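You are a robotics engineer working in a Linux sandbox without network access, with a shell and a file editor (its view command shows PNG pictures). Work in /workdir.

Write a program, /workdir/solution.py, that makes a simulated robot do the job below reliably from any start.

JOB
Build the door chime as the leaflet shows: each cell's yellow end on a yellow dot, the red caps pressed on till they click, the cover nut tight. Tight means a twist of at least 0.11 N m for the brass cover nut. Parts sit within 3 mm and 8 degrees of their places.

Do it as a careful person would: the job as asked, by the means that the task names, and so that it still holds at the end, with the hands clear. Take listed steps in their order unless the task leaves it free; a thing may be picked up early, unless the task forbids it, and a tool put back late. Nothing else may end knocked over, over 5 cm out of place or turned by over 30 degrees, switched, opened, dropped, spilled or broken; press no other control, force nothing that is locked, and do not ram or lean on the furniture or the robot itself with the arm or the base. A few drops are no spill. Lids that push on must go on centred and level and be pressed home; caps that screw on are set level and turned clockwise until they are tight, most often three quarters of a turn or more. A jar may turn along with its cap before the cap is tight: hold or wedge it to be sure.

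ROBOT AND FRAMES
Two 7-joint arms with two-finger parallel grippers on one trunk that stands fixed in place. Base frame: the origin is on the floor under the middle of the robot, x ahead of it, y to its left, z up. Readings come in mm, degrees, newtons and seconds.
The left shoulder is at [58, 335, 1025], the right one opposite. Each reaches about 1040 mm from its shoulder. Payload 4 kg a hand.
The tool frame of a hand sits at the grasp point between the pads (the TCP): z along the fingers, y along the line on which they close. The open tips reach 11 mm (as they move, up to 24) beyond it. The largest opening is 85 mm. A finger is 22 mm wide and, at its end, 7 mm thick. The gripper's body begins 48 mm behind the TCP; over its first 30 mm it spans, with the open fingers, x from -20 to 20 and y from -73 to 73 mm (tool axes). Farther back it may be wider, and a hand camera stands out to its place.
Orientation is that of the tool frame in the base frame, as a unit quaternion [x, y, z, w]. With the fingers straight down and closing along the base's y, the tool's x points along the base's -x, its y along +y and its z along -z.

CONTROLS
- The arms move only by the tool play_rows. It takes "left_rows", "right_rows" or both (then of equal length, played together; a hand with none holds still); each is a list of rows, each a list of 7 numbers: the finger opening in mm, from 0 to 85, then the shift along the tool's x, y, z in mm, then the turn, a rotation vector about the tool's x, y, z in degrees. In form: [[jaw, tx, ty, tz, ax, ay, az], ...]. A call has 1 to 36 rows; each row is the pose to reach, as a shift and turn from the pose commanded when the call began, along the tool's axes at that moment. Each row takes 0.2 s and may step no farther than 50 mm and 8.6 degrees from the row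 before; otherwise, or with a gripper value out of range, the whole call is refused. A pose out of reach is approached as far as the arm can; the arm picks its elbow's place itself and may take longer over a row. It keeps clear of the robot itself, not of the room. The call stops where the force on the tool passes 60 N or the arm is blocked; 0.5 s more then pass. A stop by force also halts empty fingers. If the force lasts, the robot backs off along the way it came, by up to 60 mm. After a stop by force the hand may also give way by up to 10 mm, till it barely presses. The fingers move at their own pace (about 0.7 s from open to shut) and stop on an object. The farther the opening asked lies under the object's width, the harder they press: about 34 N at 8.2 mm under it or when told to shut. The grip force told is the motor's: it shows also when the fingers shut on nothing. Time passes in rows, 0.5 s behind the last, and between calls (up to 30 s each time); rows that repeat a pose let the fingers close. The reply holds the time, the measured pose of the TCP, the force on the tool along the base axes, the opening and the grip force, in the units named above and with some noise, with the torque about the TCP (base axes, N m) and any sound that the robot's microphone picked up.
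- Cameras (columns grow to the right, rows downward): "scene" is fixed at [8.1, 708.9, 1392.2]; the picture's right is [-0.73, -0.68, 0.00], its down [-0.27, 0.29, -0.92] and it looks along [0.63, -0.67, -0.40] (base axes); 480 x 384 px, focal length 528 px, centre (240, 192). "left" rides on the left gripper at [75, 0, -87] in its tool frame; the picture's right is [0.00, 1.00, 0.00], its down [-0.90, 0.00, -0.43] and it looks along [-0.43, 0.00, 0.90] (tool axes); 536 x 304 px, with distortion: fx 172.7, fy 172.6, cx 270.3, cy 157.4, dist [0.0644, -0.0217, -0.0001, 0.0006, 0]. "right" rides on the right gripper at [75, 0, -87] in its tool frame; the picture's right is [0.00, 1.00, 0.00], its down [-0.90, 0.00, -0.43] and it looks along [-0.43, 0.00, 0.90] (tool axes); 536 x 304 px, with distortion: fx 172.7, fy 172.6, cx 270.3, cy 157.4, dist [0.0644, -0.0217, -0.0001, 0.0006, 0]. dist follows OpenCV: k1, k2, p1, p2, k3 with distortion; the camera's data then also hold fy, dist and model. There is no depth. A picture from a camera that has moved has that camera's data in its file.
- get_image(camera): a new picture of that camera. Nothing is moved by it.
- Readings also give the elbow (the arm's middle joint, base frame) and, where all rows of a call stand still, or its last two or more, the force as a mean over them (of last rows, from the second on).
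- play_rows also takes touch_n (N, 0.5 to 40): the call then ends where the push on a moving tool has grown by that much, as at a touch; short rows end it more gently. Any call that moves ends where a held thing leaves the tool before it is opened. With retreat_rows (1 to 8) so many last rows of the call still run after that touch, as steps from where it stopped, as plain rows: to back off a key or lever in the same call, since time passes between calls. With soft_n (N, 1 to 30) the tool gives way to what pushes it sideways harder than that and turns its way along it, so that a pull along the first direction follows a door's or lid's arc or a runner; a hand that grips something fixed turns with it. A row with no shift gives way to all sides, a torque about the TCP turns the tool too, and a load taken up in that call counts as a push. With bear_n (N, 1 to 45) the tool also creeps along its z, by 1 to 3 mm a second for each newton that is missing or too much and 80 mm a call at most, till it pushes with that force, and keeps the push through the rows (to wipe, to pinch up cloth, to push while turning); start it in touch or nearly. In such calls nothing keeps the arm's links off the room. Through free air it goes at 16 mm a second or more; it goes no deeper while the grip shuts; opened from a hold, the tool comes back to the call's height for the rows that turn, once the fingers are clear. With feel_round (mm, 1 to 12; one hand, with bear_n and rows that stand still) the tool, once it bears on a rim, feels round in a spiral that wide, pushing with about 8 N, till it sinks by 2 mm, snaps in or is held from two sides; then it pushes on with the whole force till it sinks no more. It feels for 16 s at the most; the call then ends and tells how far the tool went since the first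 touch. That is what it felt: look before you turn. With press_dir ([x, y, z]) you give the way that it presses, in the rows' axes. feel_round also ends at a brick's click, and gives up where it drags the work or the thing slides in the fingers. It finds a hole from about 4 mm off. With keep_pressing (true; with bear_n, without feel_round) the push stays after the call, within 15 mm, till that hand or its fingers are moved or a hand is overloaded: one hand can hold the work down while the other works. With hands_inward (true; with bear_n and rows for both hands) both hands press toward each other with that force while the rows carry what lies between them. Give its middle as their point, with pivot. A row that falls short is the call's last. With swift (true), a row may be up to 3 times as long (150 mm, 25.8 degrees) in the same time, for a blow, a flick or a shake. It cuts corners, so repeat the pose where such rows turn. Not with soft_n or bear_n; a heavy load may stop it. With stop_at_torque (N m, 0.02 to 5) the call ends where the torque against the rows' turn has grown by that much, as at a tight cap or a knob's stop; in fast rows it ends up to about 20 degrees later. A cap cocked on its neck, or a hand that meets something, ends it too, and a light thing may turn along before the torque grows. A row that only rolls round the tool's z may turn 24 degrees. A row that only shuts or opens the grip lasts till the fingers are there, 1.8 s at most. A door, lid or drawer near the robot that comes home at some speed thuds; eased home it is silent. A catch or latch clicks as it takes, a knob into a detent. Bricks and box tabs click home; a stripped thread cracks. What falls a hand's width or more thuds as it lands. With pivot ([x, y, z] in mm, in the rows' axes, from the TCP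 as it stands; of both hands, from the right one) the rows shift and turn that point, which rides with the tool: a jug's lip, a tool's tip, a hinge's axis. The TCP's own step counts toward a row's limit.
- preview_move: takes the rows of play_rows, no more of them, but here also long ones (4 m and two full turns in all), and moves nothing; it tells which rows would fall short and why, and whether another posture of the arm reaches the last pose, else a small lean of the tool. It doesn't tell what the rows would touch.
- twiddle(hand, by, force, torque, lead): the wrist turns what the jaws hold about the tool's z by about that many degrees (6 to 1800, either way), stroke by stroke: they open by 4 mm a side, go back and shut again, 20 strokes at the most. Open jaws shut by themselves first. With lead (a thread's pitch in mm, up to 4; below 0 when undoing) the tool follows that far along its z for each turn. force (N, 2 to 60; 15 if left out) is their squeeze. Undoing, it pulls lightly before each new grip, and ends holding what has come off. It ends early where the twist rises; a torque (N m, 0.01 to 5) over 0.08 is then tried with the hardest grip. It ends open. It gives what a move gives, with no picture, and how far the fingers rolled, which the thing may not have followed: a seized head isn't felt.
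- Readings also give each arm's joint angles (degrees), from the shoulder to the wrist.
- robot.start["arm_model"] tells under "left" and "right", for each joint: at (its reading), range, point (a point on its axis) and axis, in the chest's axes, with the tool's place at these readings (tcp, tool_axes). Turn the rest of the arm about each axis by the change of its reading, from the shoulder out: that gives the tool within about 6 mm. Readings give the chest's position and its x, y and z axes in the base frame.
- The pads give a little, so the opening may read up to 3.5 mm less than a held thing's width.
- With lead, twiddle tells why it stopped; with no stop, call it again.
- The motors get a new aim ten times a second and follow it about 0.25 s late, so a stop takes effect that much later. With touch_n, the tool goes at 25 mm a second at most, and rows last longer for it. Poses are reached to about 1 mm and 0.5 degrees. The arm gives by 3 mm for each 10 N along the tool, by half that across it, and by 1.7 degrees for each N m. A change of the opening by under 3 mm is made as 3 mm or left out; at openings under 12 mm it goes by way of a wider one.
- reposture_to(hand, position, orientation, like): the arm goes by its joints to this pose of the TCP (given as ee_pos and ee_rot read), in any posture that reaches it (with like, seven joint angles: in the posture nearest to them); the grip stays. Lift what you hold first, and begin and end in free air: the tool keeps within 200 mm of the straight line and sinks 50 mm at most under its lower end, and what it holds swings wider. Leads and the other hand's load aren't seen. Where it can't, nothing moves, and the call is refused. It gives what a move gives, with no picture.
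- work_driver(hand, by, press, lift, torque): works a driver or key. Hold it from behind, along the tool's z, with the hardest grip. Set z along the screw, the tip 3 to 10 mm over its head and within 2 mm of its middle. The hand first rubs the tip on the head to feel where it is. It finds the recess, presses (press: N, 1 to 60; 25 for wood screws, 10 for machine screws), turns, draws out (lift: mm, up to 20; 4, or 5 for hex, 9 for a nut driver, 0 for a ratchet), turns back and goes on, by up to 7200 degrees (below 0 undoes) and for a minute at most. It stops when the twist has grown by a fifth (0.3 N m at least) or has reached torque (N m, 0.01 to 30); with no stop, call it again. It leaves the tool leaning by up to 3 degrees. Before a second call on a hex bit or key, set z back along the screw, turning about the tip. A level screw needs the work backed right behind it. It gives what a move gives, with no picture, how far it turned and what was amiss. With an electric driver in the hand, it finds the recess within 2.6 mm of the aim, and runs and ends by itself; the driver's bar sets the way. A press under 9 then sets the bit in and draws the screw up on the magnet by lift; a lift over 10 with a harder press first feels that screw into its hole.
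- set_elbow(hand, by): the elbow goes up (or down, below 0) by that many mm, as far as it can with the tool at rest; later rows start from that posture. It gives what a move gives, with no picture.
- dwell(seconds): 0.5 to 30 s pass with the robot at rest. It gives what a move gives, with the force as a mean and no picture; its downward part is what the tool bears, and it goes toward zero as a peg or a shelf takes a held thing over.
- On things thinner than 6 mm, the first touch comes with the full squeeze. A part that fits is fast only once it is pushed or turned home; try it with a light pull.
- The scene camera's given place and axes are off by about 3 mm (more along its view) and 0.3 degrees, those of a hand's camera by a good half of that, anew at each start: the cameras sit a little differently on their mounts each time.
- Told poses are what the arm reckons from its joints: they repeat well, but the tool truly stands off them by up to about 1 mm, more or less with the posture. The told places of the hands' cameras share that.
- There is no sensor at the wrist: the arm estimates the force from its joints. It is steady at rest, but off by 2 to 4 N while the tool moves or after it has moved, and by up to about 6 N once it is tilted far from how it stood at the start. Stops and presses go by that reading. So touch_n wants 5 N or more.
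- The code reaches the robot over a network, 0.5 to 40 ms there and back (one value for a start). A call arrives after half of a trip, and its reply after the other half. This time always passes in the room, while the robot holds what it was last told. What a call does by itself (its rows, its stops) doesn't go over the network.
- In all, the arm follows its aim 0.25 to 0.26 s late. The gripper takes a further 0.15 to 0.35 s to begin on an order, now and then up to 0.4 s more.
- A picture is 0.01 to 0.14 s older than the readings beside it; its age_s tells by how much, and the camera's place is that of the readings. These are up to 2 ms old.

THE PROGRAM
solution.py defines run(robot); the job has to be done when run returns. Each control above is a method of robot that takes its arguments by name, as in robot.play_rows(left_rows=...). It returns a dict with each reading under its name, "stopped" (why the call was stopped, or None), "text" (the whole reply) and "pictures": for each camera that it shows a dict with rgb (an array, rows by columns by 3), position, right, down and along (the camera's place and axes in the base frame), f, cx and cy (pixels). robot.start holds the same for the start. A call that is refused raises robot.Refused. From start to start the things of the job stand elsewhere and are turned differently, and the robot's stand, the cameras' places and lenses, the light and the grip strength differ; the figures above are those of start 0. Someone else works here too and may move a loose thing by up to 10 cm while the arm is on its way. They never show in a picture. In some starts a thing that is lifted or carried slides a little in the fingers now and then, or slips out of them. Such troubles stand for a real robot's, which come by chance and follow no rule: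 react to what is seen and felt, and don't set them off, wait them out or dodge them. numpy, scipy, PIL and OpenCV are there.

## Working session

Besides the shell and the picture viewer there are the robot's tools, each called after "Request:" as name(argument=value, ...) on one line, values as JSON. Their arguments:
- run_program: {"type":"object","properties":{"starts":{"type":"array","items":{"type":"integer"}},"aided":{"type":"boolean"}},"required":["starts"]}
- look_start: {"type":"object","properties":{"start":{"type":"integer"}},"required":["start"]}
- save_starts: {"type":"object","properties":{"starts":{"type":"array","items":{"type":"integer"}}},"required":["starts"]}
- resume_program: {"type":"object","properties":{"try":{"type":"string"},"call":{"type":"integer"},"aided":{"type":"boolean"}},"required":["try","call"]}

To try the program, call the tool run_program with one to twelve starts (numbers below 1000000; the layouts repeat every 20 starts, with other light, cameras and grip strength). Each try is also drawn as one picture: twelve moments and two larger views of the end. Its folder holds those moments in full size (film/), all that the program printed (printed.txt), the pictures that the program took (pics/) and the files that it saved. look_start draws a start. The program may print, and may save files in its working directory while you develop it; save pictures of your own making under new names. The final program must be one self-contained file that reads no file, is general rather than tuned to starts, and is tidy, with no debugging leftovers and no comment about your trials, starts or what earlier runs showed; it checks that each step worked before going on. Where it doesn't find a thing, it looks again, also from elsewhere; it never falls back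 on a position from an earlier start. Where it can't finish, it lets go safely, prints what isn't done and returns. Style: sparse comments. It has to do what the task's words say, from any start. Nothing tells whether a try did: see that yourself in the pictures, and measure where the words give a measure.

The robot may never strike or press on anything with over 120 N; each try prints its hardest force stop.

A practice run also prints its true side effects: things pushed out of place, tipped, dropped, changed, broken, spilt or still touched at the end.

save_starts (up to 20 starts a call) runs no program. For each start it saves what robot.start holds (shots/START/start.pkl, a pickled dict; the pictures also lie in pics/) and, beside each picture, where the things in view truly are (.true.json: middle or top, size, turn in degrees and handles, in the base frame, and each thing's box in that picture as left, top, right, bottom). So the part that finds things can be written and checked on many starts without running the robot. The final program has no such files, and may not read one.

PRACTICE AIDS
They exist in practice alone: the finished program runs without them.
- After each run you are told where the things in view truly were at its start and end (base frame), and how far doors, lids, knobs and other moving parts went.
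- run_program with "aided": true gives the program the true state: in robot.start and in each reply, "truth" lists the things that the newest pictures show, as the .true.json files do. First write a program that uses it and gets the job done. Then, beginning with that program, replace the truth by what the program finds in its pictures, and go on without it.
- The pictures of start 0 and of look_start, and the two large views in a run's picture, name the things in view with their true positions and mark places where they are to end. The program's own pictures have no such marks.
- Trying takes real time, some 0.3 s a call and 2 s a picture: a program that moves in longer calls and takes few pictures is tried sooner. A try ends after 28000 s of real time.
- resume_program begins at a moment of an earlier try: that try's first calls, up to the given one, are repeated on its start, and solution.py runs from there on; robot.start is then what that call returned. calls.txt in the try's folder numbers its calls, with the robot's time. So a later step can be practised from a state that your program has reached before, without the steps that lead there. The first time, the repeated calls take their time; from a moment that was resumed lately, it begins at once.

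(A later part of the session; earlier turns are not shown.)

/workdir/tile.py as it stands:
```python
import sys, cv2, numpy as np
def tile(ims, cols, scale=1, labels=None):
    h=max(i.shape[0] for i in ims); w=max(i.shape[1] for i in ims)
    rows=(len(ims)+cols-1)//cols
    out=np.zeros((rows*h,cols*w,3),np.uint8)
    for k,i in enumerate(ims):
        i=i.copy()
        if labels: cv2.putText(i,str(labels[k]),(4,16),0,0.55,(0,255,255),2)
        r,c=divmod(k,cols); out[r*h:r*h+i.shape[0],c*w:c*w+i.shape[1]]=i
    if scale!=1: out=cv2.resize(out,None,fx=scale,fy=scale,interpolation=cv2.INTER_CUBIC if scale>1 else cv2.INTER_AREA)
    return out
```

```bash
cd /workdir && cat src/b_parts.py src/c_hand.py
```

```text
# ---------------------------------------------------------------- the kit

PLATE_TOP, BED_TOP, COLLAR_TOP, PIN_TOP, STUD_TOP = 8.0, 11.0, 14.0, 36.0, 59.3
CRADLES = (-72.0, -44.0, -16.0, 12.0)
DOT_Y = 18.5
PINS = ((-56.0, 45.0), (56.0, 45.0), (-40.0, -45.0), (40.0, -45.0))
STUD_X = 58.0


@dataclass(eq=False)
class Part:
    name: str
    size: tuple          # length, width, height
    shape: list          # convex solids, each with the tint that shows its outline
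    patch: tuple         # what is searched for: material, length, width, x, z, margin
    marks: tuple = ()    # materials that show at points on its top
    period: int = 360    # the turn after which it looks the same, 0 if round
    rests: tuple = (0,)  # heights at which it may lie
    tips: float = 1.5    # where the fingertips go, over its underside
    width: float = 14.0  # what the fingers then span
    grip_x: float = 0.0
    squeeze: float = 9.0                      # how far under its width the fingers are sent
    play: tuple = (2, 0.3, 0, 0, 0, 0)        # how it may be off in the fingers

    @property
    def turns(self):
        return range(0, 360, 180 if self.period else 15)

    def grip(self, yaw, pitch):
        """A hand's pose, in the part's frame, as it holds the part."""
        tips = pose(self.grip_x, 0, self.tips + 11 * abs(np.sin(np.radians(pitch))), yaw)
        return tips @ twist([0, 0, 0, 0, -pitch, 0]) @ pose(z=tip_reach(self.width))


def holes(diameter, x, z, tint):
    return [(cylinder(diameter, z, z, side * x), tint) for side in (-1, 1)]


def tone_bar(name, length, x):
    return Part(name, (length, 20, 4), [(box(length, 20, 4, 4), "brass")] + holes(6.5, x, 4, "not brass"),
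                ("brass", length, 20, 0, 4, 4), period=180, rests=(12, 0), tips=-1.5, width=20,
                play=(2, 0.5, 1, 1, 2, 1))


PLATE = Part("base", (230, 125, 8), [(rounded(230, 125, 0, PLATE_TOP, 1.5), "white")],
             ("white", 230, 125, 0, 6, 8), period=180)
CELL = Part("cell", (50, 14.2, 14.2), [(rod(13.1, -24.3, 24.3, 7.1), "cell")],
            ("green", 34, 14, -8, 7, 6), (("brass", [(15, 0, 14), (20, 0, 14)]),),
            rests=(5.4, 0), tips=3.5, width=14.2)
CLAMP = Part("clamp", (158, 14, 9), [(box(158, 14, 0, 9), "blue")],
             ("blue", 158, 14, 0, 5, 6), period=180, rests=(12, 0), tips=1.5, play=(2, 0.5, 0.3, 0.3, 1, 1))
COIL = Part("coil", (62, 28, 30),
            [(box(33, 25.5, 29, 29), "red")] + [(rod(4, 21 * end, 31 * end, 19.5), "white") for end in (-1, 1)],
            ("orange", 28, 28, 0, 22, 12), period=180, tips=17, width=26)
GROMMET = Part("grommet", (14, 14, 10), [(cylinder(13, 0.5, 9.5), "dark")],
               ("dark", 14, 14, 0, 5, 7), period=0, squeeze=5)
LONG_BAR = tone_bar("long bar", 190, 56)
SHORT_BAR = tone_bar("short bar", 156, 40)
CAP = Part("cap", (14, 14, 12), [(np.vstack([cylinder(13, 0, 11), cylinder(11, 12, 12)]), "red")],
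           ("red", 14, 14, 0, 6, 8), period=0)
COVER = Part("cover", (230, 125, 51),
             [(rounded(95.5, 24, 36, 51, 2.5, -26), "light")]
             + [(box(3.75, 25.75, 39, 39, 12 * i - 89.5, y), "dark") for i in range(16) for y in (-39, 39)],
             ("white", 95, 24, -26, 48, 10),
             (("brown", [(x, y, 39) for x in (40, 75, 105) for y in (-18, 18)]),
              ("brown", [(-100, y, 39) for y in (-18, 0, 18)])), tips=41, width=24, grip_x=-5,
             play=(2, 0.5, 1, 1, 2, 1))
NUT = Part("nut", (22, 22, 14), [(cylinder(22.3, 14, 14), "brass"), (cylinder(6, 14, 14), "not brass")],
           ("brass", 22, 22, 0, 14, 6), period=0, tips=4, width=22)


def solids_of(part, T, margin=2.0):
    length, width, height = part.size
    return apply(T, box(length + 2 * margin, width + 2 * margin, 0, height + margin))


# ---------------------------------------------------------------- finding things

def patch_scores(like, seen, length, width, margin, pitch):
    """How well a rectangle along the map's rows is filled, and its surroundings are not."""
    def mean(l, w, x=0.0, y=0.0):
        size = (int(l / pitch) | 1, int(w / pitch) | 1)
        value = (cv2.blur(like, size) + 0.03) / (cv2.blur(seen, size) + 0.06)
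        return np.roll(value, (-round(y / pitch), -round(x / pitch)), (0, 1))

    end = min(0.7 * width, length / 3)
    inner = [mean(0.7 * length, 0.7 * width)]
    if length > 1.5 * width:
        inner += [mean(end, 0.7 * width, s * (length - end - 4) / 2) for s in (-1, 1)]
    outer = [mean(6, width, s * (length / 2 + margin + 3)) for s in (-1, 1)]
    outer += [mean(length, 6, 0, s * (width / 2 + margin + 3)) for s in (-1, 1)]
    whole = mean(length + 2, width + 2)
    return 0.6 * (np.min(inner, axis=0) - np.max(outer, axis=0)) + 0.4 * whole


def candidates(view, part, centre, radius):
    """For each place around centre where the part's patch shows, the rough poses it may have."""
    material, length, width, x, z, margin = part.patch
    pitch = 2.0 if width < 50 else 4.0
    n = int((radius + length / 2 + 20) / pitch)
    X, Y = np.meshgrid(*[np.arange(-n, n + 1) * pitch] * 2)
    colour, seen = view.colours_at(np.dstack([X, Y, np.full_like(X, z)]) + centre)
    maps = np.dstack([likeness(colour, material) * seen, seen]).astype(np.float32)
    best, turn = np.zeros(X.shape, np.float32), np.zeros(X.shape)
    for yaw in np.arange(0, 180, max(3, 500 // length)) if length > width else [0]:
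        M = cv2.getRotationMatrix2D((n, n), float(yaw), 1)
        turned = cv2.warpAffine(maps, M, X.shape)
        score = patch_scores(*cv2.split(turned), length, width, margin, pitch)
        score = cv2.warpAffine(score, M, X.shape, flags=cv2.WARP_INVERSE_MAP)
        turn[score > best] = yaw
        best = np.maximum(best, score)
    best[np.hypot(X, Y) > radius] = 0
    found = []
    while best.max() > 0.45 and len(found) < 8:
        k = np.unravel_index(best.argmax(), best.shape)
        flips = range(0, part.period or 1, 180 if length > width else 20)
        found.append([pose(*centre + [X[k], Y[k], 0], turn[k] + flip) @ pose(-x) for flip in flips])
        best[np.hypot(X - X[k], Y - Y[k]) < max(width, 0.3 * length)] = 0
    return found


def share(view, material, points):
    """How much the points that are in sight look like the material; 0.5 if none is."""
    colour, seen = view.colours_at(np.asarray(points)[None])
    return float(likeness(colour, material)[seen].mean()) if seen.any() else 0.5


def shows(view, part, T):
    """Whether the part's colours show where they would if it were at T."""
    material, length, width, x, *_ = part.patch
    top = np.vstack([box(k * length, width / 2, part.size[2], part.size[2], x) for k in (0.4, 0.5, 0.6)])
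    return all(share(view, material, apply(T, points)) > 0.4 for material, points in ((material, top), *part.marks))


def lying(views, part, T, reach=6, rise=0.0):
    spread = [6, 6, rise, 0, 0, 6 if part.period else 0]
    if part is COVER:
        T, reach = Fit(views, part.shape[:1], T, spread, 2 * reach).pose, 2
    return Fit(views, part.shape, T, spread, reach)


def sightings(view, part, centre, radius):
    """The fits of this part that the view shows lying around centre, a point on the bench."""
    fits = []
    for poses in candidates(view, part, centre + [0, 0, part.rests[0]], radius):
        tried = [lying([view], part, T, 4) for T in poses
                 if all(share(view, material, apply(T, points)) > 0.4 for material, points in part.marks)]
        fits += sorted((fit for fit in tried if fit.score > 0.35), key=lambda fit: fit.score)[-1:]
    return fits


def fit_mount(views, T):
    """The camera's offset on its mount and the plate's pose that agree best with all views."""
    spread = np.array([2.5, 2.5, 2.5, 0.2, 0.2, 0.2, 5, 5, 0.1, 0.1, 0.1, 3, 0.3])
    x = np.zeros(13)

    def placed(x):
        for view in views:
            view.place(x[:6])
        return T @ twist(x[6:12])

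    def misses(x):
        at = placed(x)
        return np.concatenate([((view.project(apply(at, points)) - seen) * normals).sum(1) + x[12]
                               for view, (points, normals, seen, _) in zip(views, edges)])

    for span in (8, 6, 4, 2, 1.5, 1.5):
        edges = [find_edges(view, PLATE.shape, placed(x), span) for view in views]
        x, _ = solve(misses, np.concatenate([e[3] for e in edges]), x, np.zeros(13), spread, max(0.5, span - 1))
    at = placed(x)
    return x[:6], pose(*at[:3, 3], yaw_of(at))


# ---------------------------------------------------------------- the arms

FLIP = np.diag([-1.0, 1.0, -1.0, 1.0])
REACH, WRIST = 722.0, 310.0


def raised(T, by):
    return pose(z=by) @ T


def envelope(gap):
    """Points on the outside of a hand: fingers, knuckles, body, wrist and camera."""
    g, t = gap / 2, tip_reach(gap)
    parts = [box(l, 2 * w, z, z) for l in (0, 22) for w, z in ((g, -t), (g + 7, -t), (g + 12, 12 - t))]
    parts += [box(30, 2 * g + 64, 42 - t, 42 - t), box(40, g + 104, 50, 75)]
    parts += [cylinder(90, z, z)[::4] for z in range(90, 300, 40)]
    parts += [box(40, w, 70, 115, -78) for w in (0, 124)]
    return np.vstack(parts)


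class Slipped(Exception):
    pass


class Hand:
    """One arm. Its poses are the TCP's, with z up the fingers and x away from the camera."""

    def __init__(self, robot, side):
        self.robot, self.side = robot, side
        self.sign = 1 if side == "left" else -1
        self.shoulder = np.array(robot.start["chest position"]) + [58, 335 * self.sign, 0]
        self.clicks = 0
        self.read(robot.start)
        self.aim, self.jaw = self.at, 85.0
        self.mount, self.wood, self.chime = np.zeros(6), None, None
        self.load = self.grip = self.origin = None

    def read(self, reply):
        tool = np.eye(4)
        tool[:3, :3] = Rotation.from_quat(reply[self.side + "_ee_rot"]).as_matrix()
        tool[:3, 3] = reply[self.side + "_ee_pos"]
        self.at = tool @ FLIP
        self.gap = reply[self.side + "_opening"]
        self.squeeze = reply[self.side + "_grasp_force"]
        self.force = np.array(reply[self.side + "_ft_force"])
        self.elbow = np.array(reply[self.side + "_elbow"])
        self.clicks += any(line.startswith("heard") and ("snap" in line or "click" in line)
                           for line in reply["text"].splitlines())

    def holds(self, part):
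        return self.squeeze > 2 and -5.5 < self.gap - part.width < 3

    def look(self):
        reply = self.robot.get_image(camera=self.side)
        view = View(reply["pictures"][self.side], self.mount, self.at @ FLIP, self.gap, self.wood)
        if self.wood is None:
            self.wood = view.wood
        keep(self, reply, view)  #D
        return view

    def slack(self, H):
        return REACH - np.linalg.norm(apply(H, [0, 0, WRIST]) - self.shoulder)

    def bearing(self, H):
        return np.degrees(np.arctan2(H[1, 3] - self.shoulder[1], H[0, 3] - self.shoulder[0]))

    def roll(self, H):
        """How far the last joint stands from its outer stop; it goes from about -10 to 335."""
        return wrap(self.sign * (yaw_of(H) - self.bearing(H)) - 160) + 160

    def strain(self, H):
        """A cost for a pose: beyond reach, across the trunk, near the last joint's stops."""
        roll = self.roll(H)
        return (2 * max(0, -self.slack(raised(H, 25))) + max(0, -self.sign * H[1, 3] - 130)
                + 0.5 * max(0, 10 - roll, roll - 320) + 8 * max(0, -5 - roll, roll - 330)
                + abs(self.coordinates(H)[6]) / 30)

    def facing(self, H, yaw=0.0):
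        """An upright pose at H's place, as near to this yaw as the last joint likes."""
        H = pose(*H[:3, 3], yaw)
        return H @ pose(yaw=self.sign * (np.clip(self.roll(H), 30, 320) - self.roll(H)))

    def leaned(self, H):
        """H, leaning outwards about the TCP as little as brings it within reach."""
        b = np.radians(self.bearing(H))
        axis = H[:3, :3].T @ [np.sin(b), -np.cos(b), 0]
        for angle in np.arange(0, 25, 0.5):
            leaning = H @ twist(np.r_[0, 0, 0, axis * angle])
            if self.slack(leaning) >= 0:
                break
        return leaning

    def coordinates(self, H):
        yaw = self.bearing(H) + self.sign * self.roll(H)
        return np.r_[H[:3, 3], untwist(inv(pose(*H[:3, 3], yaw)) @ H)[3:], yaw]

    def move(self, *goals, jaw=None, step=45.0, rest=0, **options):
        """Goes through the poses and stays for rest rows. Returns why it stopped, or None."""
        self.jaw = self.jaw if jaw is None else float(jaw)
        points = [self.coordinates(self.aim)]
        for goal in goals or [self.aim]:
            a, b = points[-1], self.coordinates(goal)
            far, turn = np.linalg.norm((b - a)[:3]), np.linalg.norm((b - a)[3:6]) + abs(b[6] - a[6])
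            if far > 0.02 or turn > 0.02 or len(points) == 1:
                points += list(np.linspace(a, b, 1 + int(np.ceil(max(far / step, turn / 8, 1))))[1:])
        points += points[-1:] * rest
        while len(points) > 1:
            count = sum(np.cumprod([abs(p[6] - points[0][6]) < 170 for p in points[1:37]]))
            way = [pose(*p[:3], p[6]) @ twist(np.r_[0, 0, 0, p[3:6]]) for p in points[1:count + 1]]
            rows = [[self.jaw, *map(float, untwist(FLIP @ inv(self.aim) @ H @ FLIP))] for H in way]
            reply = self.robot.play_rows(**{self.side + "_rows": rows}, **options)
            self.read(reply)
            miss = untwist(inv(way[-1]) @ self.at)
            trace(self, way[-1], reply, options)  #D
            if self.load and not self.holds(self.load):
                self.aim, self.load = self.at, None
                raise Slipped
            if reply["stopped"]:
                self.aim = self.at
                return reply["stopped"]
            if np.linalg.norm(self.force) > 10:
                self.aim = way[-1]
            else:
                self.aim = self.at if np.abs(miss).max() > 2.5 else way[-1] @ twist(miss / 2)
            points = [self.coordinates(self.aim)] + points[count + 1:]
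        return None

    def splay(self):
        """How far the elbow stands out of the upright plane through shoulder and wrist."""
        x, y, _ = apply(self.at, [0, 0, WRIST]) - self.shoulder
        return self.sign * (self.elbow - self.shoulder) @ [-y, x, 0] / np.hypot(x, y)

    def raise_elbow(self):
        """Keeps the elbow away from the walls."""
        if self.splay() > 45:
            reply = self.robot.set_elbow(hand=self.side, by=60)
            self.read(reply)
            self.aim = self.at
            trace(self, self.aim, reply, "ELBOW")  #D

    def set_jaw(self, jaw):
        self.load = None
        self.move(jaw=jaw, rest=2)

    def rise(self, by, **options):
        return self.move(self.leaned(raised(self.aim, by)), **options)

    def twiddle(self, by, torque):
        """Turns a nut clockwise. Tells whether the twist rose to the torque."""
        reply = self.robot.twiddle(hand=self.side, by=by, force=15, torque=torque, lead=1.0)
        self.read(reply)
        self.aim, self.jaw = self.at, self.gap
        trace(self, self.aim, reply, "TWIDDLE")  #D
        return "rose to the torque" in (reply["stopped"] or "")
```

```bash
cd /workdir && cat src/d_job.py | head -420
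```

```text
# ---------------------------------------------------------------- the job

TRANSIT, LANE = 68.0, 45.0
# Places in the chime's frame, and the hand's pitch, from which the bench is looked over.
OVERVIEWS = {"left": [(-170, -10, 130, 0), (-340, -10, 130, 0), (-420, 130, 170, 25), (-260, 90, 160, 20)],
             "right": [(0, -20, 130, 0), (170, -10, 130, 0), (290, -10, 130, 0), (280, 130, 180, 25),
                       (190, 130, 180, 25)]}
FIXTURES = ([(pose(), (230, 125, PLATE_TOP)), (pose(STUD_X), (10, 10, STUD_TOP))]
            + [(pose(-30, y), (100, 3, 20)) for y in (-27.5, 27.5)]
            + [(pose(x, y), (8, 8, PIN_TOP)) for x, y in (*PINS, (-102.5, 0), (42.5, 0))])
KIT = {COVER: 1, LONG_BAR: 1, SHORT_BAR: 1, CLAMP: 1, COIL: 1, CELL: 4, CAP: 4, GROMMET: 4, NUT: 1}
# Heights over its seat: where a part first meets the chime, where it counts as in, where it is sent;
# and the push that it may get.
SEATING = {CELL: (9, 6, -6, 25), CLAMP: (9.5, 2.5, -3, 10), COIL: (8, 2.5, -3, 12), GROMMET: (22, 2.5, -2, 14),
           LONG_BAR: (12, 4, 2, 10), SHORT_BAR: (12, 4, 2, 10), CAP: (8, 4, -3, 14), COVER: (17, 2.5, -3, 12),
           NUT: (12.3, 9, 0, 8)}
NUDGES = ((0, 0), (0, 0), (-1, 0), (1, 0), (0, 1), (0, -1))
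COVER_SEAT, NUT_SEAT = pose(z=PLATE_TOP), pose(STUD_X, 0, 47)
TIGHT = 0.17


class Failure(Exception):
    pass


def aligned(T, other):
    """T, or T turned half round, whichever is more like the other pose."""
    return T @ pose(yaw=180 * (T[:3, 0] @ other[:3, 0] < 0))


def distances(points, T, size):
    p = apply(inv(T), points) - [0, 0, size[2] / 2]
    return np.linalg.norm(np.maximum(np.abs(p) - np.divide(size, 2), 0), axis=-1)


class Job:
    def __init__(self, robot):
        self.robot = robot
        self.left, self.right = Hand(robot, "left"), Hand(robot, "right")
        self.active = self.chime = self.sides = None
        self.leaflets = []
        self.needed = dict(KIT)
        self.loose = {part: [] for part in KIT}
        self.built = []

    # ------------------------------------------------------------ getting about

    def park(self, hand):
        y = 400 if hand is self.left else -330
        if self.chime is not None:
            y = self.chime[1, 3] + (430 if hand is self.left else -310)
        goal = hand.facing(pose(310, y, hand.shoulder[2] + 100), 0 if hand is self.left else -60)
        if hand.chime is None:
            hand.raise_elbow()
            hand.move(goal)
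        else:
            self.travel(hand, goal, height=120)

    def use(self, hand):
        if self.active not in (None, hand):
            self.park(self.active)
        self.active = hand

    def travel(self, hand, goal, height=TRANSIT, lane=LANE, jaw=None, rest=2):
        """Goes to goal above everything on the bench, keeping in front of the leaflet."""
        hand.raise_elbow()
        C = hand.chime
        turn = abs(hand.coordinates(goal)[6] - hand.coordinates(hand.aim)[6])
        height += max(24, hand.grip[2, 3]) if hand.load else 24
        if hand.load:
            lane = min(lane, 75 - hand.load.size[0 if turn > 25 else 1] / 2)
        for extra in (0, 40):
            ends = []
            for H in (hand.aim, goal):
                u, v, w = apply(inv(C), H[:3, 3])
                lifted = raised(H, max(0, height + extra - w))
                ends.append([lifted, pose(*C[:3, 1] * min(0, lane - v)) @ lifted])
            way = ends[0] + ends[1][::-1]
            if apart(hand.aim, goal) < 40 and turn < 20 and not extra:
                way = [raised(H, max(hand.aim[2, 3], goal[2, 3]) - H[2, 3]) for H in (hand.aim, goal)]
            if not hand.move(*map(hand.leaned, way + [goal]), jaw=jaw, rest=rest):
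                return
        raise Failure("the hand's way is blocked")

    def obstacles(self, ignore=None):
        boxes = [(self.chime @ T, size) for T, size in FIXTURES]
        boxes += [(self.chime @ seat, part.size) for part, seat in self.built]
        boxes += [(T, part.size) for part in KIT for T in self.likely(part) if T is not ignore]
        return boxes

    def crowding(self, poses, gap, ignore):
        """A cost for each pose of a hand that comes near other things."""
        points = np.array([apply(H, envelope(gap)) for H in poses])
        cost = np.zeros(len(poses))
        for T, (length, width, height) in self.obstacles(ignore):
            if apart(T, poses[0]) < 250:
                cost += 40 * np.maximum(3 - distances(points, T, (length, width, height - 3)).min(1), 0)
        for leaflet in self.leaflets:
            cost += 8 * np.maximum(16 - distances(points, *leaflet).min(1), 0)
        return cost

    # ------------------------------------------------------------ finding the way round

    def find_chime(self, hand):
        hand.raise_elbow()
        for x, y in ((400, -70), (480, -70), (400, -220), (400, 80)):
            hand.move(hand.facing(pose(x, y, hand.shoulder[2] + 90)), jaw=85, rest=2)
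            view = hand.look()
            for z in hand.shoulder[2] - np.array([120, 150, 90, 180]):
                for rough, in candidates(view, PLATE, np.array([x + 80, y, z]), 280):
                    fit = lying([view], PLATE, rough, 8, 30)
                    fit = lying([view], PLATE, fit.pose, 4, 10)
                    if fit.score > 0.7 and fit.support > 60:
                        return aligned(fit.pose, pose(yaw=-90) if self.chime is None else self.chime)
        raise Failure("the chime's base was not found")

    def calibrate(self, hand):
        """Feels the base's height, then fits camera mount and base to views from four sides."""
        self.use(hand)
        for again in range(3):
            hand.chime = self.find_chime(hand) if again or self.chime is None else self.chime
            bed = hand.facing(hand.chime @ pose(-30, 0, BED_TOP + 24))
            self.travel(hand, raised(bed, 20), jaw=0)
            self.touch(hand, raised(bed, -20), slack=35)
            C = raised(hand.chime, hand.at[2, 3] - bed[2, 3])
            views = []
            for k in range(4):
                H = hand.facing(C @ pose(-30 * hand.sign, 0, 100)) @ pose(yaw=hand.sign * 90 * k)
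                hand.move(*([] if k else [raised(hand.aim, 60)]), hand.leaned(H), jaw=85, rest=2)
                views.append(hand.look())
            mount, C = fit_mount(views, C)
            log("mount", hand.side, mount, untwist(C), [lying([v], PLATE, C, 2).score for v in views])  #D
            if abs(mount[:3]).max() < 6 and all(Fit([v], PLATE.shape, C, np.zeros(6), 2).score > 0.6 for v in views):
                hand.mount, hand.chime = mount, C
                return views
        raise Failure("the chime's base could not be measured")

    def touch(self, hand, goal, slack=1e9, force=7, step=10):
        """Moves towards goal until the hand meets something within slack of it."""
        for _ in range(3):
            stopped = hand.move(goal, step=step, touch_n=force)
            if not stopped or np.linalg.norm(hand.at[:3, 3] - goal[:3, 3]) < slack:
                break
        return stopped

    def read_dots(self, views):
        """Turns the chime's frame so that the dots lie in the cradles, and tells each one's side."""
        def yellow(C):
            return np.array([[np.mean([share(view, "brass", apply(C, cylinder(5, BED_TOP, BED_TOP, x, y)))
                                       for view in views]) for y in (-DOT_Y, DOT_Y)] for x in CRADLES])

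        turn = max(pose(), pose(yaw=180), key=lambda T: np.ptp(yellow(self.right.chime @ T), axis=1).sum())
        self.chime = self.right.chime = self.right.chime @ turn
        log("dots", yellow(self.chime).tolist())  #D
        return np.where(yellow(self.chime).argmax(1), 1, -1)

    def overviews(self, hand, shift=0):
        self.use(hand)
        views = []
        for u, v, w, pitch in OVERVIEWS[hand.side]:
            H = hand.facing(hand.chime @ pose(u + shift, v, w)) @ twist([0, 0, 0, 0, -pitch, 0])
            self.travel(hand, H, jaw=85, lane=130 if hand.aim[2, 3] > H[2, 3] - 55 else LANE)
            views.append(hand.look())
        return views

    def find_leaflets(self, views):
        """Leaning boxes for the leaflets, from the white along their feet."""
        us, vs = np.arange(-640, 320, 4), np.arange(80, 170, 2)
        grid = apply(self.chime, np.dstack([*np.meshgrid(us, vs), np.zeros((len(vs), len(us)))]))
        white, count = 0, 1e-6
        for view in views:
            colour, seen = view.colours_at(grid)
            seen &= np.linalg.norm(grid - view.eye, axis=2) < 400
            white, count = white + likeness(colour, "white") * seen, count + seen
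        white = white / count > 0.4
        foot = int(np.argmax(white[:, us > -300].sum(1) > 50))
        runs = ndimage.label(ndimage.binary_closing(white[max(foot - 4, 0):foot + 5].any(0), np.ones(5)))[0]
        for run, in ndimage.find_objects(runs):
            u0, u1 = us[run][0] - 2, us[run][-1] + 2
            if u1 - u0 > 60:
                T = self.chime @ pose((u0 + u1) / 2, vs[foot] - 3) @ twist([0, 0, 0, -23, 0, 0])
                self.leaflets.append((T @ pose(0, 100, -100), (u1 - u0, 200, 400)))
                log("leaflet", u0, u1, vs[foot])  #D

    def likely(self, part):
        return self.loose[part][:self.needed[part]]

    def spot(self, view, part, centre, radius):
        """Sightings of loose parts of this kind: those on the bench and on no other known thing."""
        solids = [apply(T, box(length, 0, 100, height, 0, -width / 2)) for T, (length, width, height) in self.leaflets]
        solids += [solids_of(PLATE, self.chime)] + [solids_of(p, self.chime @ T) for p, T in self.built]
        solids += [solids_of(p, T) for p in KIT if p.size[0] > part.size[0] for T in self.likely(p)]
        free = view.without(solids)
        fits = []
        for fit in sightings(view, part, np.r_[centre[:2], self.chime[2, 3]], radius):
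            middle = apply(fit.pose, [[[0, 0, part.size[2] / 2]]])
            ring = apply(fit.pose, cylinder(part.size[0] + 24, 0, 0))
            if free.colours_at(middle)[1].all() and (part.period or share(free, "wood", ring) > 0.5):
                fits.append(fit)
        return fits

    def survey(self, views, part):
        """Where the views show parts of this kind, the surest first."""
        heaps = []
        for view in views:
            for fit in self.spot(view, part, apply(view.tool, [-30, 0, 0]), 240):
                heap = next((h for h in heaps if apart(h[0].pose, fit.pose) < 12), [])
                if not heap:
                    heaps.append(heap)
                heap.append(fit)
        heaps.sort(key=lambda heap: -sum(fit.score ** 2 for fit in heap))
        log("stock", part.name, [(np.round(h[0].pose[:2, 3]).tolist(), [round(f.score, 1) for f in h]) for h in heaps])  #D
        return [max(heap, key=lambda fit: fit.support * fit.score).pose for heap in heaps]

    def prepare(self):
        self.park(self.left)
        self.sides = self.read_dots(self.calibrate(self.right))
        views = self.overviews(self.right)
        self.calibrate(self.left)
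        if apart(self.left.chime, self.chime) > 6:
            self.chime = self.right.chime = raised(self.left.chime, self.chime[2, 3] - self.left.chime[2, 3])
        views += self.overviews(self.left)
        self.find_leaflets(views)
        for part in KIT:
            self.loose[part] = self.survey(views, part)

    def search(self, part, shift):
        for hand in sorted((self.left, self.right), key=lambda hand: hand is not self.active):
            self.loose[part] = self.survey(self.overviews(hand, shift), part)
            if self.loose[part]:
                break

    def look_for_lost(self, hand, part):
        u, v, _ = apply(inv(hand.chime), hand.at[:3, 3])
        self.travel(hand, hand.facing(hand.chime @ pose(u, min(v, LANE), 130)), jaw=85)
        TAG[0] = "lost " + part.name  #D
        found = [T for T in self.survey([hand.look()], part) if all(apart(T, P) > 10 for P in self.loose[part])]
        self.loose[part] = found[:1] + self.loose[part]

    # ------------------------------------------------------------ taking a part

    def plan(self, hand, part, T, seat):
        """The best grip for taking the part from T to its seat, and what it costs."""
        options = []
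        for pitch in (0, 4, 8, 13, -4, -8):
            grips = [part.grip(yaw, pitch) for yaw in part.turns]
            taking = [T @ G for G in grips]
            placing = np.array([hand.strain(self.chime @ seat @ G) for G in grips])
            cost = (self.crowding(taking, part.width + 10, T) + [hand.strain(H) for H in taking]
                    + (placing if part.period == 360 else placing.min()) + 2.5 * abs(pitch))
            options.append((cost.min() + 4 * (hand is not self.active), grips[cost.argmin()]))
            if cost.min() < 2.5 * abs(pitch) + 10:
                break
        return min(options, key=lambda option: option[0])

    def fetch(self, part, seat):
        """Takes one loose part of this kind, and returns the hand that holds it."""
        searches = 0
        for _ in range(12):
            if not self.loose[part]:
                if searches == 3:
                    break
                self.search(part, (0, 60, -60)[searches])
                searches += 1
                continue
            cost, G, hand, T = min(((*self.plan(hand, part, T, seat), hand, T) for T in self.likely(part)
                                    for hand in (self.left, self.right)), key=lambda option: option[0])
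            log("plan", part.name, hand.side, cost, (inv(self.chime) @ T)[:3, 3], untwist(G))  #D
            TAG[0] = "hover " + part.name  #D
            self.use(hand)
            self.travel(hand, raised(T @ G, part.size[2] - part.tips + 22), jaw=part.width + 10)
            view = hand.look()
            now = self.identify(view, part, T)
            self.loose[part] = [P for P in self.loose[part] if P is not T]
            if now is None:
                continue
            if apart(now, T) < 8 and abs(wrap(yaw_of(now) - yaw_of(T))) < 10:
                if self.grasp(hand, part, now, G):
                    return hand
            self.loose[part].insert(0, now)
        raise Failure(f"no {part.name} could be found and picked up")

    def identify(self, view, part, T):
        """The part that was last seen at T, as it lies now."""
        others = [P for P in self.likely(part) if P is not T]
        for radius in (20, 130):
            fits = [fit for fit in self.spot(view, part, T[:3, 3], radius)
                    if all(apart(fit.pose, P) > 10 for P in others)]
            if fits:
                now = max(fits, key=lambda fit: fit.score - apart(fit.pose, T) / 500).pose
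                log("seen", untwist(inv(T) @ now), [f.score for f in fits])  #D
                if part.period != 360:
                    turn = wrap(yaw_of(now) - yaw_of(T), part.period) if part.period else 0
                    now = pose(*now[:3, 3], yaw_of(T) + turn)
                return now
        log("not seen")  #D
        return None

    def grasp(self, hand, part, T, G):
        goal = hand.leaned(T @ G)
        hand.move(hand.leaned(raised(goal, part.size[2] - part.tips + 4)))
        self.touch(hand, goal)
        if hand.at[2, 3] - goal[2, 3] < 3:
            hand.set_jaw(part.width - part.squeeze)
        if not hand.holds(part):
            hand.set_jaw(part.width + 10)
            hand.rise(part.size[2] + 20)
            return False
        # The pads centre the part and square it to themselves.
        G = inv(T) @ hand.at
        turn = pose(yaw=yaw_of(G) - (wrap(yaw_of(G), 180) if part.period else 0))
        x, _, z, _, pitch, _ = untwist(inv(turn) @ G)
        hand.load, hand.origin = part, hand.at
        hand.grip = (turn if part.period else pose()) @ twist([x, 0, z, 0, pitch, 0])
        hand.rise(12, step=6)
        return True

    def put_back(self, hand):
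        part = hand.load
        log("PUT BACK", part.name)  #D
        self.travel(hand, raised(hand.origin, 20))
        self.touch(hand, hand.origin, step=3)
        T = hand.origin @ inv(hand.grip)
        self.loose[part].insert(0, pose(*T[:3, 3], yaw_of(T)))
        hand.set_jaw(part.width + 10)
        hand.rise(part.size[2] + 20)

    # ------------------------------------------------------------ putting it in

    def track(self, hand, view, least=0.0):
        """Follows the base, which stands loose. Returns how far it has moved, None if it is not seen."""
        carried = [solids_of(hand.load, hand.at @ inv(hand.grip))] if hand.load else []

        def measure(C):
            if not self.needed[COVER]:
                return lying([view.without(carried)], COVER, C @ COVER_SEAT, 5, 1)
            solids = [solids_of(part, C @ T) for part, T in self.built]
            return Fit([view.without(solids + carried)], PLATE.shape, C, [3, 3, 0, 0, 0, 1.5], 7)

        fit = measure(hand.chime)
        log("chime", untwist(inv(hand.chime) @ fit.pose)[[0, 1, 5]], fit.score, fit.support, fit.sigma[[0, 1, 5]], fit.swell)  #D
        if fit.score < 0.6:
            rough = candidates(view.without(carried), PLATE, hand.chime[:3, 3], 130)
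            fit = max([fit] + [measure(measure(aligned(T, hand.chime)).pose) for T, in rough], key=lambda f: f.score)
        if fit.score < 0.6 or fit.sigma[:2].max() > 0.4:
            return None
        x, y, _, _, _, yaw = untwist(inv(hand.chime) @ fit.pose)
        moved = np.hypot(x, y) + abs(yaw)
        if moved > least:
            for owner in (self, self.left, self.right):
                owner.chime = owner.chime @ pose(x, y, 0, yaw)
        return moved

    def watch(self, hand, H):
        """Looks at the base from over its middle, with the hand turned like H."""
        local = inv(hand.chime) @ H
        local[:3, 3] = 0, 40 * np.sin(np.radians(yaw_of(local))), 100
        if hand.load is COVER:
            local = pose(0, -150, TRANSIT + 2) @ hand.grip
        for height in (0, 0, 30, 60, 0):
            self.travel(hand, raised(hand.chime @ local, height))
            TAG[0] = "offer " + (hand.load.name if hand.load else "")  #D
            view = hand.look()
            moved = self.track(hand, view, 2.0 if hand.load is COVER else 0.0)
            if moved is not None and moved < 10:
                return view
        raise Failure("the chime's base went out of sight")

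    def check_grip(self, hand, view):
        """Measures how the part sits in the fingers. Tells whether that is still known well."""
        part, T = hand.load, hand.at @ inv(hand.grip)
        fit = Fit([view], part.shape, T, part.play, 4)
        shift = untwist(inv(T) @ fit.pose)
        log("held", shift, fit.score, fit.support, fit.sigma, shows(view, part, fit.pose))  #D
        if fit.score < 0.35 or not shows(view, part, fit.pose) or abs(shift).max() > (5 if part.play[2] else 2):
            return False
        hand.grip = inv(fit.pose) @ hand.at
        return True

    def approach(self, hand, goal, entry):
        """Comes down in short steps, each of which corrects the last one's error."""
        over = raised(goal, entry + 9)
        hand.move(raised(over, max(0, hand.aim[2, 3] - over[2, 3])), over)
        for height in (6, 3.5, 1.5):
            hand.move(raised(goal, entry + height), step=3, rest=1)

    def turned(self, hand, seat):
        """Of the ways round in which the held part fits its seat, the easiest for the hand."""
        yaws = {360: (0,), 180: (0, 180), 0: (90, 75, 105, 60, 120, -90)}[hand.load.period]

        def effort(S):
            H = hand.chime @ S @ hand.grip
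            return hand.strain(H) + bool(hand.load.period) * abs(wrap(yaw_of(H) - yaw_of(hand.aim))) / 10

        return min((seat @ pose(yaw=yaw) for yaw in yaws), key=effort)

    def insert(self, hand, seat):
        """Brings the held part into its seat, and tells whether it went in."""
        entry, inside, depth, push = SEATING[hand.load]
        seat = self.turned(hand, seat)
        for nudge in NUDGES:
            if not self.check_grip(hand, self.watch(hand, hand.chime @ seat @ hand.grip)):
                break
            goal = hand.chime @ pose(*nudge) @ seat @ hand.grip
            self.approach(hand, goal, entry)
            hand.move(raised(goal, depth), step=2, touch_n=push)
            height = hand.at[2, 3] - goal[2, 3]
            log("DOWN" if height < inside else "STALL", hand.load.name, nudge, hand.chime[:3, :3].T @ (hand.at[:3, 3] - goal[:3, 3]))  #D
            if height < inside:
                hand.move(hand.at)
                return True
            TAG[0] = "stall"; hand.look()  #D
            hand.rise(entry + 5 - height, step=3)
        return False

    def install(self, part, seat):
        for _ in range(6):
            try:
```

```bash
cd /workdir && cat src/d_job.py | tail -n +421; cat src/z_debug.py; cat build.sh sm.sh
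```

```text
                hand = self.fetch(part, seat)
                if not self.insert(hand, seat):
                    self.put_back(hand)
                    continue
                hand.set_jaw(part.width + 4)
                hand.move(raised(hand.aim, 8), raised(hand.aim, max(SEATING[part][0], part.size[2] - part.tips) + 12),
                          step=8, rest=1)
                TAG[0] = "placed " + part.name  #D
                if shows(hand.look(), part, hand.chime @ seat @ pose(z=6 if part is NUT else 0)):
                    self.needed[part] -= 1
                    self.built.append((part, seat))
                    return hand
                log("NOT PLACED")  #D
            except Slipped:
                log("SLIPPED", part.name)  #D
                pass
            self.look_for_lost(self.active, part)
        raise Failure(f"the {part.name} did not go into its place")

    def press(self, hand, top, force):
        """Pushes on a point of the chime with shut fingers. Returns how far over it they come to rest."""
        goal = pose(*apply(hand.chime, top) + [0, 0, 24], yaw_of(hand.aim))
        self.travel(hand, raised(goal, 14), jaw=0, rest=4)
        hand.move(raised(goal, -4 - force / 2.4), step=2.5, touch_n=min(force, 40))
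        if force > 40:
            hand.move(raised(hand.aim, -force / 2.4), step=2, rest=2)
        height = hand.at[2, 3] - goal[2, 3]
        log("PRESSED", force, height, hand.force, hand.clicks)  #D
        hand.move(raised(goal, 14), step=8)
        return height

    # ------------------------------------------------------------ the steps

    def fit_cell(self, x, side):
        hand = self.install(CELL, pose(x, 0, BED_TOP, 90 * side))
        if not any(self.press(hand, (x, 0, BED_TOP + CELL.size[2]), force) < 1.5 for force in (20, 38)):
            raise Failure("a cell does not go home")

    def fit_cap(self, x, y):
        clicks = self.left.clicks + self.right.clicks
        hand = self.install(CAP, pose(x, y, 28))
        for force in (38, 50, 50):
            height = self.press(hand, (x, y, 40), force)
            if self.left.clicks + self.right.clicks > clicks:
                return
            self.watch(hand, hand.aim)
        if height > 0.3:
            raise Failure("a cap does not click")

    def fit_cover(self):
        hand = min((self.right, self.left), key=lambda hand: sum(map(hand.strain, self.likely(COVER))))
        self.use(hand)
        self.watch(hand, hand.facing(hand.chime))
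        self.install(COVER, COVER_SEAT)

    def fit_nut(self):
        hand = self.install(NUT, NUT_SEAT)
        yaw = hand.bearing(hand.aim) + hand.sign * (150 + 50 * hand.sign)
        height = 6.0
        for _ in range(8):
            self.travel(hand, pose(*apply(hand.chime @ NUT_SEAT, [0, 0, 55]), yaw), jaw=32)
            TAG[0] = "nut"  #D
            self.track(hand, hand.look())
            goal = pose(*apply(hand.chime @ NUT_SEAT, [0, 0, NUT.tips + 24]), yaw)
            self.approach(hand, raised(goal, height), 10)
            self.touch(hand, raised(goal, height), step=3)
            tight = hand.twiddle(720, TIGHT)
            height = float(np.clip(hand.at[2, 3] - goal[2, 3], 1, 6))
            hand.move(raised(hand.aim, 24), jaw=32, step=8)
            if tight:
                height = self.press(hand, apply(NUT_SEAT, [0, 0, NUT.size[2]]), 6)
                if height < 2:
                    return
        raise Failure("the nut is not tight")

    def steps(self):
        for x, side in zip(CRADLES, self.sides):
            yield "cells", partial(self.fit_cell, x, side)
        yield "clamp", partial(self.install, CLAMP, pose(-30, 0, 26))
        yield "coil", partial(self.install, COIL, pose(90, 0, PLATE_TOP, 90))
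        for x, y in PINS:
            yield "grommets", partial(self.install, GROMMET, pose(x, y, COLLAR_TOP))
        yield "long bar", partial(self.install, LONG_BAR, pose(0, 45, 24))
        yield "short bar", partial(self.install, SHORT_BAR, pose(0, -45, 24))
        for x, y in PINS:
            yield "caps", partial(self.fit_cap, x, y)
        yield "cover", self.fit_cover
        yield "nut", self.fit_nut

    def finish(self):
        hand = self.active or self.right
        if hand.load:
            self.put_back(hand)
        if hand.chime is not None:
            self.park(hand)


def run(robot):
    job = Job(robot)
    todo = [("all steps", job.prepare)]
    try:
        job.prepare()
        todo = list(job.steps())
        while todo:
            log("STEP", todo[0][0])  #D
            todo[0][1]()
            del todo[0]
        print("The chime is built.")
    except (Failure, robot.Refused) as trouble:
        print(f"Stopped: {trouble}. Not done: {', '.join(dict.fromkeys(name for name, _ in todo))}.")
    try:
        job.finish()
    except (Failure, Slipped, robot.Refused) as trouble:
        print(f"The hand could not be put aside: {trouble!r}")


import pickle, time, sys
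np.set_printoptions(precision=2, suppress=True, linewidth=220)
_t0 = time.time(); _n = [0, 0]; TAG = ['']; _f = open('log.txt', 'w')
def log(*a):
    print(f"[{time.time() - _t0:4.0f} c{_n[1]}]", *[round(float(x), 2) if isinstance(x, (float, np.floating)) else x for x in a], file=_f); _f.flush()
def keep(hand, reply, view):
    _n[0] += 1; _n[1] += 1
    d = dict(picture=reply["pictures"][hand.side], mount=hand.mount, tool=view.tool, gap=view.gap, wood=hand.wood, side=hand.side, chime=hand.chime, tag=TAG[0], truth=reply.get('truth'))
    d['picture'] = dict(d['picture']); d['picture']['rgb'] = cv2.imencode('.png', np.ascontiguousarray(d['picture']['rgb']))[1].tobytes()
    pickle.dump(d, open(f"v{_n[0]:03d}.pkl", "wb")); view.n = _n[0]
    log(f"  view {_n[0]} {hand.side} {TAG[0]}")
def trace(hand, goal, reply, options):
    _n[1] += 1
    C = hand.chime if hand.chime is not None else np.eye(4)
    sound = [l for l in reply["text"].split("\n") if ':' not in l or not l.startswith(('time', 'left', 'right', 'chest', 'head pan', 'stops so far'))]
    log(f"    {hand.side[0]} at", (inv(C) @ hand.at)[:3, 3], f"yaw {yaw_of(hand.at):.0f} tilt {tilt_of(hand.at):.1f} err", C[:3, :3].T @ (hand.at[:3, 3] - goal[:3, 3]), "F", C[:3, :3].T @ hand.force, "gap", hand.gap, hand.squeeze,
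        f"j7 {reply[hand.side + '_joint angles'][6]:.0f} spl {hand.splay():.0f}", options or '', ' | '.join(s[:200].replace('the force on the tool changed by as much as was asked; the commanded pose now lies on the row\'s line, as far along as the tool got', 'TOUCH') for s in sound))
#!/bin/bash
# ./build.sh [final] [extra.py]
cd /workdir
if [ "$1" = final ]; then cat src/a_*.py src/b_*.py src/c_*.py src/d_*.py | grep -v '#D$' > solution.py
else cat src/a_*.py src/b_*.py src/c_*.py src/d_*.py src/z_debug.py $1 > solution.py; fi
python3 -m py_compile solution.py && wc -l solution.py
#!/bin/bash
# sm.sh RUN : compact summary
grep -E "\] (STEP|held|DOWN|STALL|PRESSED|SLIPPED|NOT PLACED|PUT BACK|not seen|plan|chime|seen|mount)|heard|left the tool|TWIDDLE|blocked|passes|force stop" runs/$1/log.txt | sed -E 's/^\[ *[0-9]+ (c[0-9]+)\] /\1 /; s/ +/ /g; s/err \[[^]]*\]//; s/-0\. /0 /g; s/ 0\. / 0 /g' | cut -c1-${2:-150}
```

```bash
cd /workdir && ls runs | tail -20; ls runs/011* | head -30; cat t6.py t9.py
```

```text
003_start0
004_start5
005_start5
006_start14
006_start6
007_start14
007_start6
008_start3
008_start5
009_start1
009_start2
009_start4
009_start8
010_start13
010_start16
010_start4
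011_start11
011_start17
011_start7
011_start9
runs/011_start11:
calls.txt
film
film.png
log.txt
pics
printed.txt
solution.py
v001.pkl
v002.pkl
v003.pkl
v004.pkl
v005.pkl
v006.pkl
v007.pkl
v008.pkl
v009.pkl
v010.pkl
v011.pkl
v012.pkl
v013.pkl
v014.pkl
v015.pkl
v016.pkl
v017.pkl
v018.pkl
v019.pkl
v020.pkl
v021.pkl
v022.pkl
import glob,pickle,time,sys
for f in sorted(glob.glob('src/[abcd]_*.py')): exec(compile(open(f).read(),f,'exec'))
from tile import tile
np.set_printoptions(precision=2,suppress=True,linewidth=200)
def log(*a): print(*a)
def load(run,n,mount=None):
    d=pickle.load(open(glob.glob(f'runs/{run}*')[0]+f'/v{n:03d}.pkl','rb')); p=d['picture']; p['rgb']=cv2.imdecode(np.frombuffer(p['rgb'],np.uint8),1)
    v=View(p,d['mount'] if mount is None else mount,d['tool'],d['gap'],d['wood']); v.d=d; v.n=n; v.C=d['chime']; return v
def draw(v,items=(),sc=2,reach=1.5,mask=True):
    im=cv2.resize(v.rgb[...,::-1].astype(np.uint8),None,fx=sc,fy=sc,interpolation=cv2.INTER_CUBIC)
    if mask:
        cs,_=cv2.findContours(cv2.resize(v.clear,None,fx=sc,fy=sc,interpolation=cv2.INTER_NEAREST),cv2.RETR_LIST,cv2.CHAIN_APPROX_NONE); cv2.drawContours(im,cs,-1,(255,0,255),1)
    for shape,T in items:
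        p,n,ed,w=find_edges(v,shape,T,reach); uv=v.project(apply(T,p))
        for a,b,k in zip(uv,ed,w):
            ok=np.linalg.norm(a-b)<.7 and k>.2
            cv2.circle(im,tuple(np.round((a+.5)*sc-.5).astype(int)),1 if sc>2 else 0,(0,255,0) if ok else (0,0,255),-1)
    return np.ascontiguousarray(im[::-1,::-1])
if __name__=='__main__':
    run=sys.argv[1]; sc=float(sys.argv[2]); cols=int(sys.argv[3]); ns=[int(a) for a in sys.argv[4:]]
    cv2.imwrite('mine/o.png',tile([draw(load(run,n),sc=sc,mask=False) for n in ns],cols,1,ns))
from t6 import *
def crop(v,items,P,sc=4,w=60,h=45):
    im=draw(v,items,sc)[::-1,::-1]; u,r=((v.project(P)+.5)*sc).astype(int); u=np.clip(u,w*sc,im.shape[1]-w*sc); r=np.clip(r,h*sc,im.shape[0]-h*sc)
    return np.ascontiguousarray(im[r-h*sc:r+h*sc,u-w*sc:u+w*sc][::-1,::-1])
if __name__=='__main__':
  ims=[]
  for run,n,part,c in [('007_start14',17,CELL,(626,150)),('007_start14',15,CELL,(626,150)),('007_start6',17,CELL,(460,250)),('007_start14',9,COVER,(783,-325)),('007_start14',7,COVER,(783,-325)),('007_start14',9,COIL,(660,-245)),('007_start14',8,COIL,(660,-245)),('007_start6',9,COIL,(520,-225)),('007_start14',9,NUT,(660,-380)),('007_start14',8,NUT,(660,-380)),('007_start6',6,NUT,(332,-52)),('007_start6',2,NUT,(332,-52))]:
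    v=load(run,n); cs=candidates(v,part,np.r_[c,905.+part.rests[0]],100 if part is CELL else 40); items=[]
    for T in cs:
        f=lying([v],part,T,4); m=[round(share(v,a,apply(T,p)),2) for a,p in part.marks]
        print(run,n,part.name,T[:2,3],round(yaw_of(T)),m,'->',f.pose[:2,3],round(yaw_of(f.pose)),round(f.score,2))
        if all(x>.4 for x in m): items.append((part.shape,f.pose))
    P=np.r_[c,915.]; ims.append(crop(v,items,P,w=58))
    l=v.rgb.copy(); v.rgb=np.dstack([likeness(v.colour,part.patch[0])*255]*3); ims.append(crop(v,[],P,w=58))
  cv2.imwrite('mine/o.png',tile(ims,6,0.7))
```

View /workdir/start0/pics/000_scene.png

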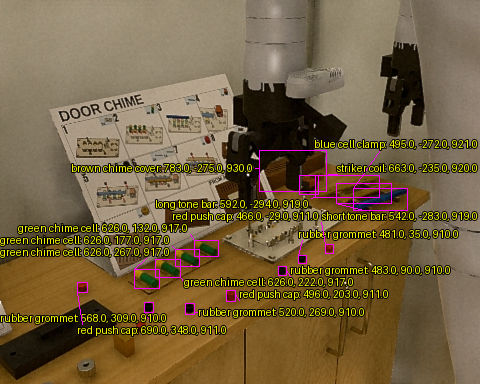

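```bash
cd /workdir && grep -n "view" runs/011_start7/log.txt | cut -c1-60 | head -50 | paste - - -; ./sm.sh 011_start7 170 | head -50
```

```text
5:[   7 c5]   view 1 right 	10:[  16 c10]   view 2 right 	12:[  20 c12]   view 3 right 
14:[  23 c14]   view 4 right 	16:[  26 c16]   view 5 right 	21:[  35 c19]   view 6 right 
24:[  39 c22]   view 7 right 	26:[  41 c24]   view 8 right 	28:[  43 c26]   view 9 right 
30:[  45 c28]   view 10 right 	35:[  55 c33]   view 11 left 	37:[  59 c35]   view 12 left 
39:[  62 c37]   view 13 left 	41:[  66 c39]   view 14 left 	45:[  75 c42]   view 15 left 
47:[  78 c44]   view 16 left 	49:[  80 c46]   view 17 left 	51:[  82 c48]   view 18 left 
66:[ 118 c50]   view 19 left hover cell	73:[ 127 c56]   view 20 left offer cell	85:[ 141 c65]   view 21 left placed cell
93:[ 150 c70]   view 22 left hover cell	101:[ 166 c77]   view 23 left offer cell	113:[ 180 c86]   view 24 left placed cell
122:[ 193 c92]   view 25 left hover cell	129:[ 202 c98]   view 26 left offer cell	141:[ 215 c107]   view 27 left placed cell
c16 mount right [-1.17 2.39 -2.24 -0.03 -0.02 0 ] [523.36 15.97 905.19 0 0. -89.96] [0.9614035087719298, 1.0, 0.956081081081081, 0.951048951048951]
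c39 mount left [ 2.04 1.68 -0.09 -0.1 -0.02 -0.02] [521.89 16.43 904.4 0 0 -90.09] [0.979381443298969, 0.9844961240310077, 0.9722222222222222, 0.9298245614035088]
c48 STEP cells
c48 plan cell left 0.01 [-167.3 50.39 5.4 ] [ 0 0. 27.5 0 0. 0 ]
c50 seen [ 0.1 0.73 0 0 0. -0.16] [0.9523809523809523]
c56 chime [-0.36 0.2 0.1 ] 0.98 335 [0.06 0.04 0.03] 0.37
c56 held [ 0.98 0.65 0 0 0 0 ] 0.61 27 [0.18 0.14 0 0. 0 0. ] True
c61 DOWN cell (0, 0) [ 0.34 -0.06 0.6 ]
c67 PRESSED 20 0.3 [-1.1 1.6 1.9] 0
c68 STEP cells
c68 plan cell left 6.02 [-212.79 51.92 5.4 ] [ 0 0. 27.5 0 0. 0 ]
c70 seen [-1.04 0.63 0 0 0. 0.2 ] [0.9206349206349206]
c77 chime [ 0.6 -0.04 -0.09] 0.97 334 [0.06 0.04 0.03] 0.22
c77 held [ 1.92 0.29 0 0 0 0 ] 0.63 24 [0.2 0.11 0 0. 0 0. ] True
c82 DOWN cell (0, 0) [0.66 0.57 0.4 ]
c88 PRESSED 20 -0.1 [-2.4 4.7 17.7] 0
c89 STEP cells
c89 plan cell left 1.79 [-258.35 51.37 5.4 ] [ 0 0. 27.5 0 0. 0 ]
c92 seen [-1.19 1.81 0 0 0 0.36] [0.873015873015873]
c98 chime [-2.16 -0.1 0 ] 0.98 335 [0.06 0.04 0.03] 0.18
c98 held [ 0.48 0.67 0 0 0 0 ] 0.79 30 [0.18 0.13 0 0. 0 0. ] True
c103 DOWN cell (0, 0) [0.77 0.27 2.6 ]
c109 PRESSED 20 3.6 [-1.2 0.3 0.8] 0
c112 PRESSED 38 2.9 [-1.6 2.3 0.5] 0
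```

```bash
cd /workdir && python3 t6.py 011_start7 1.6 2 2 3 4 5
```

```text
(no output)
```

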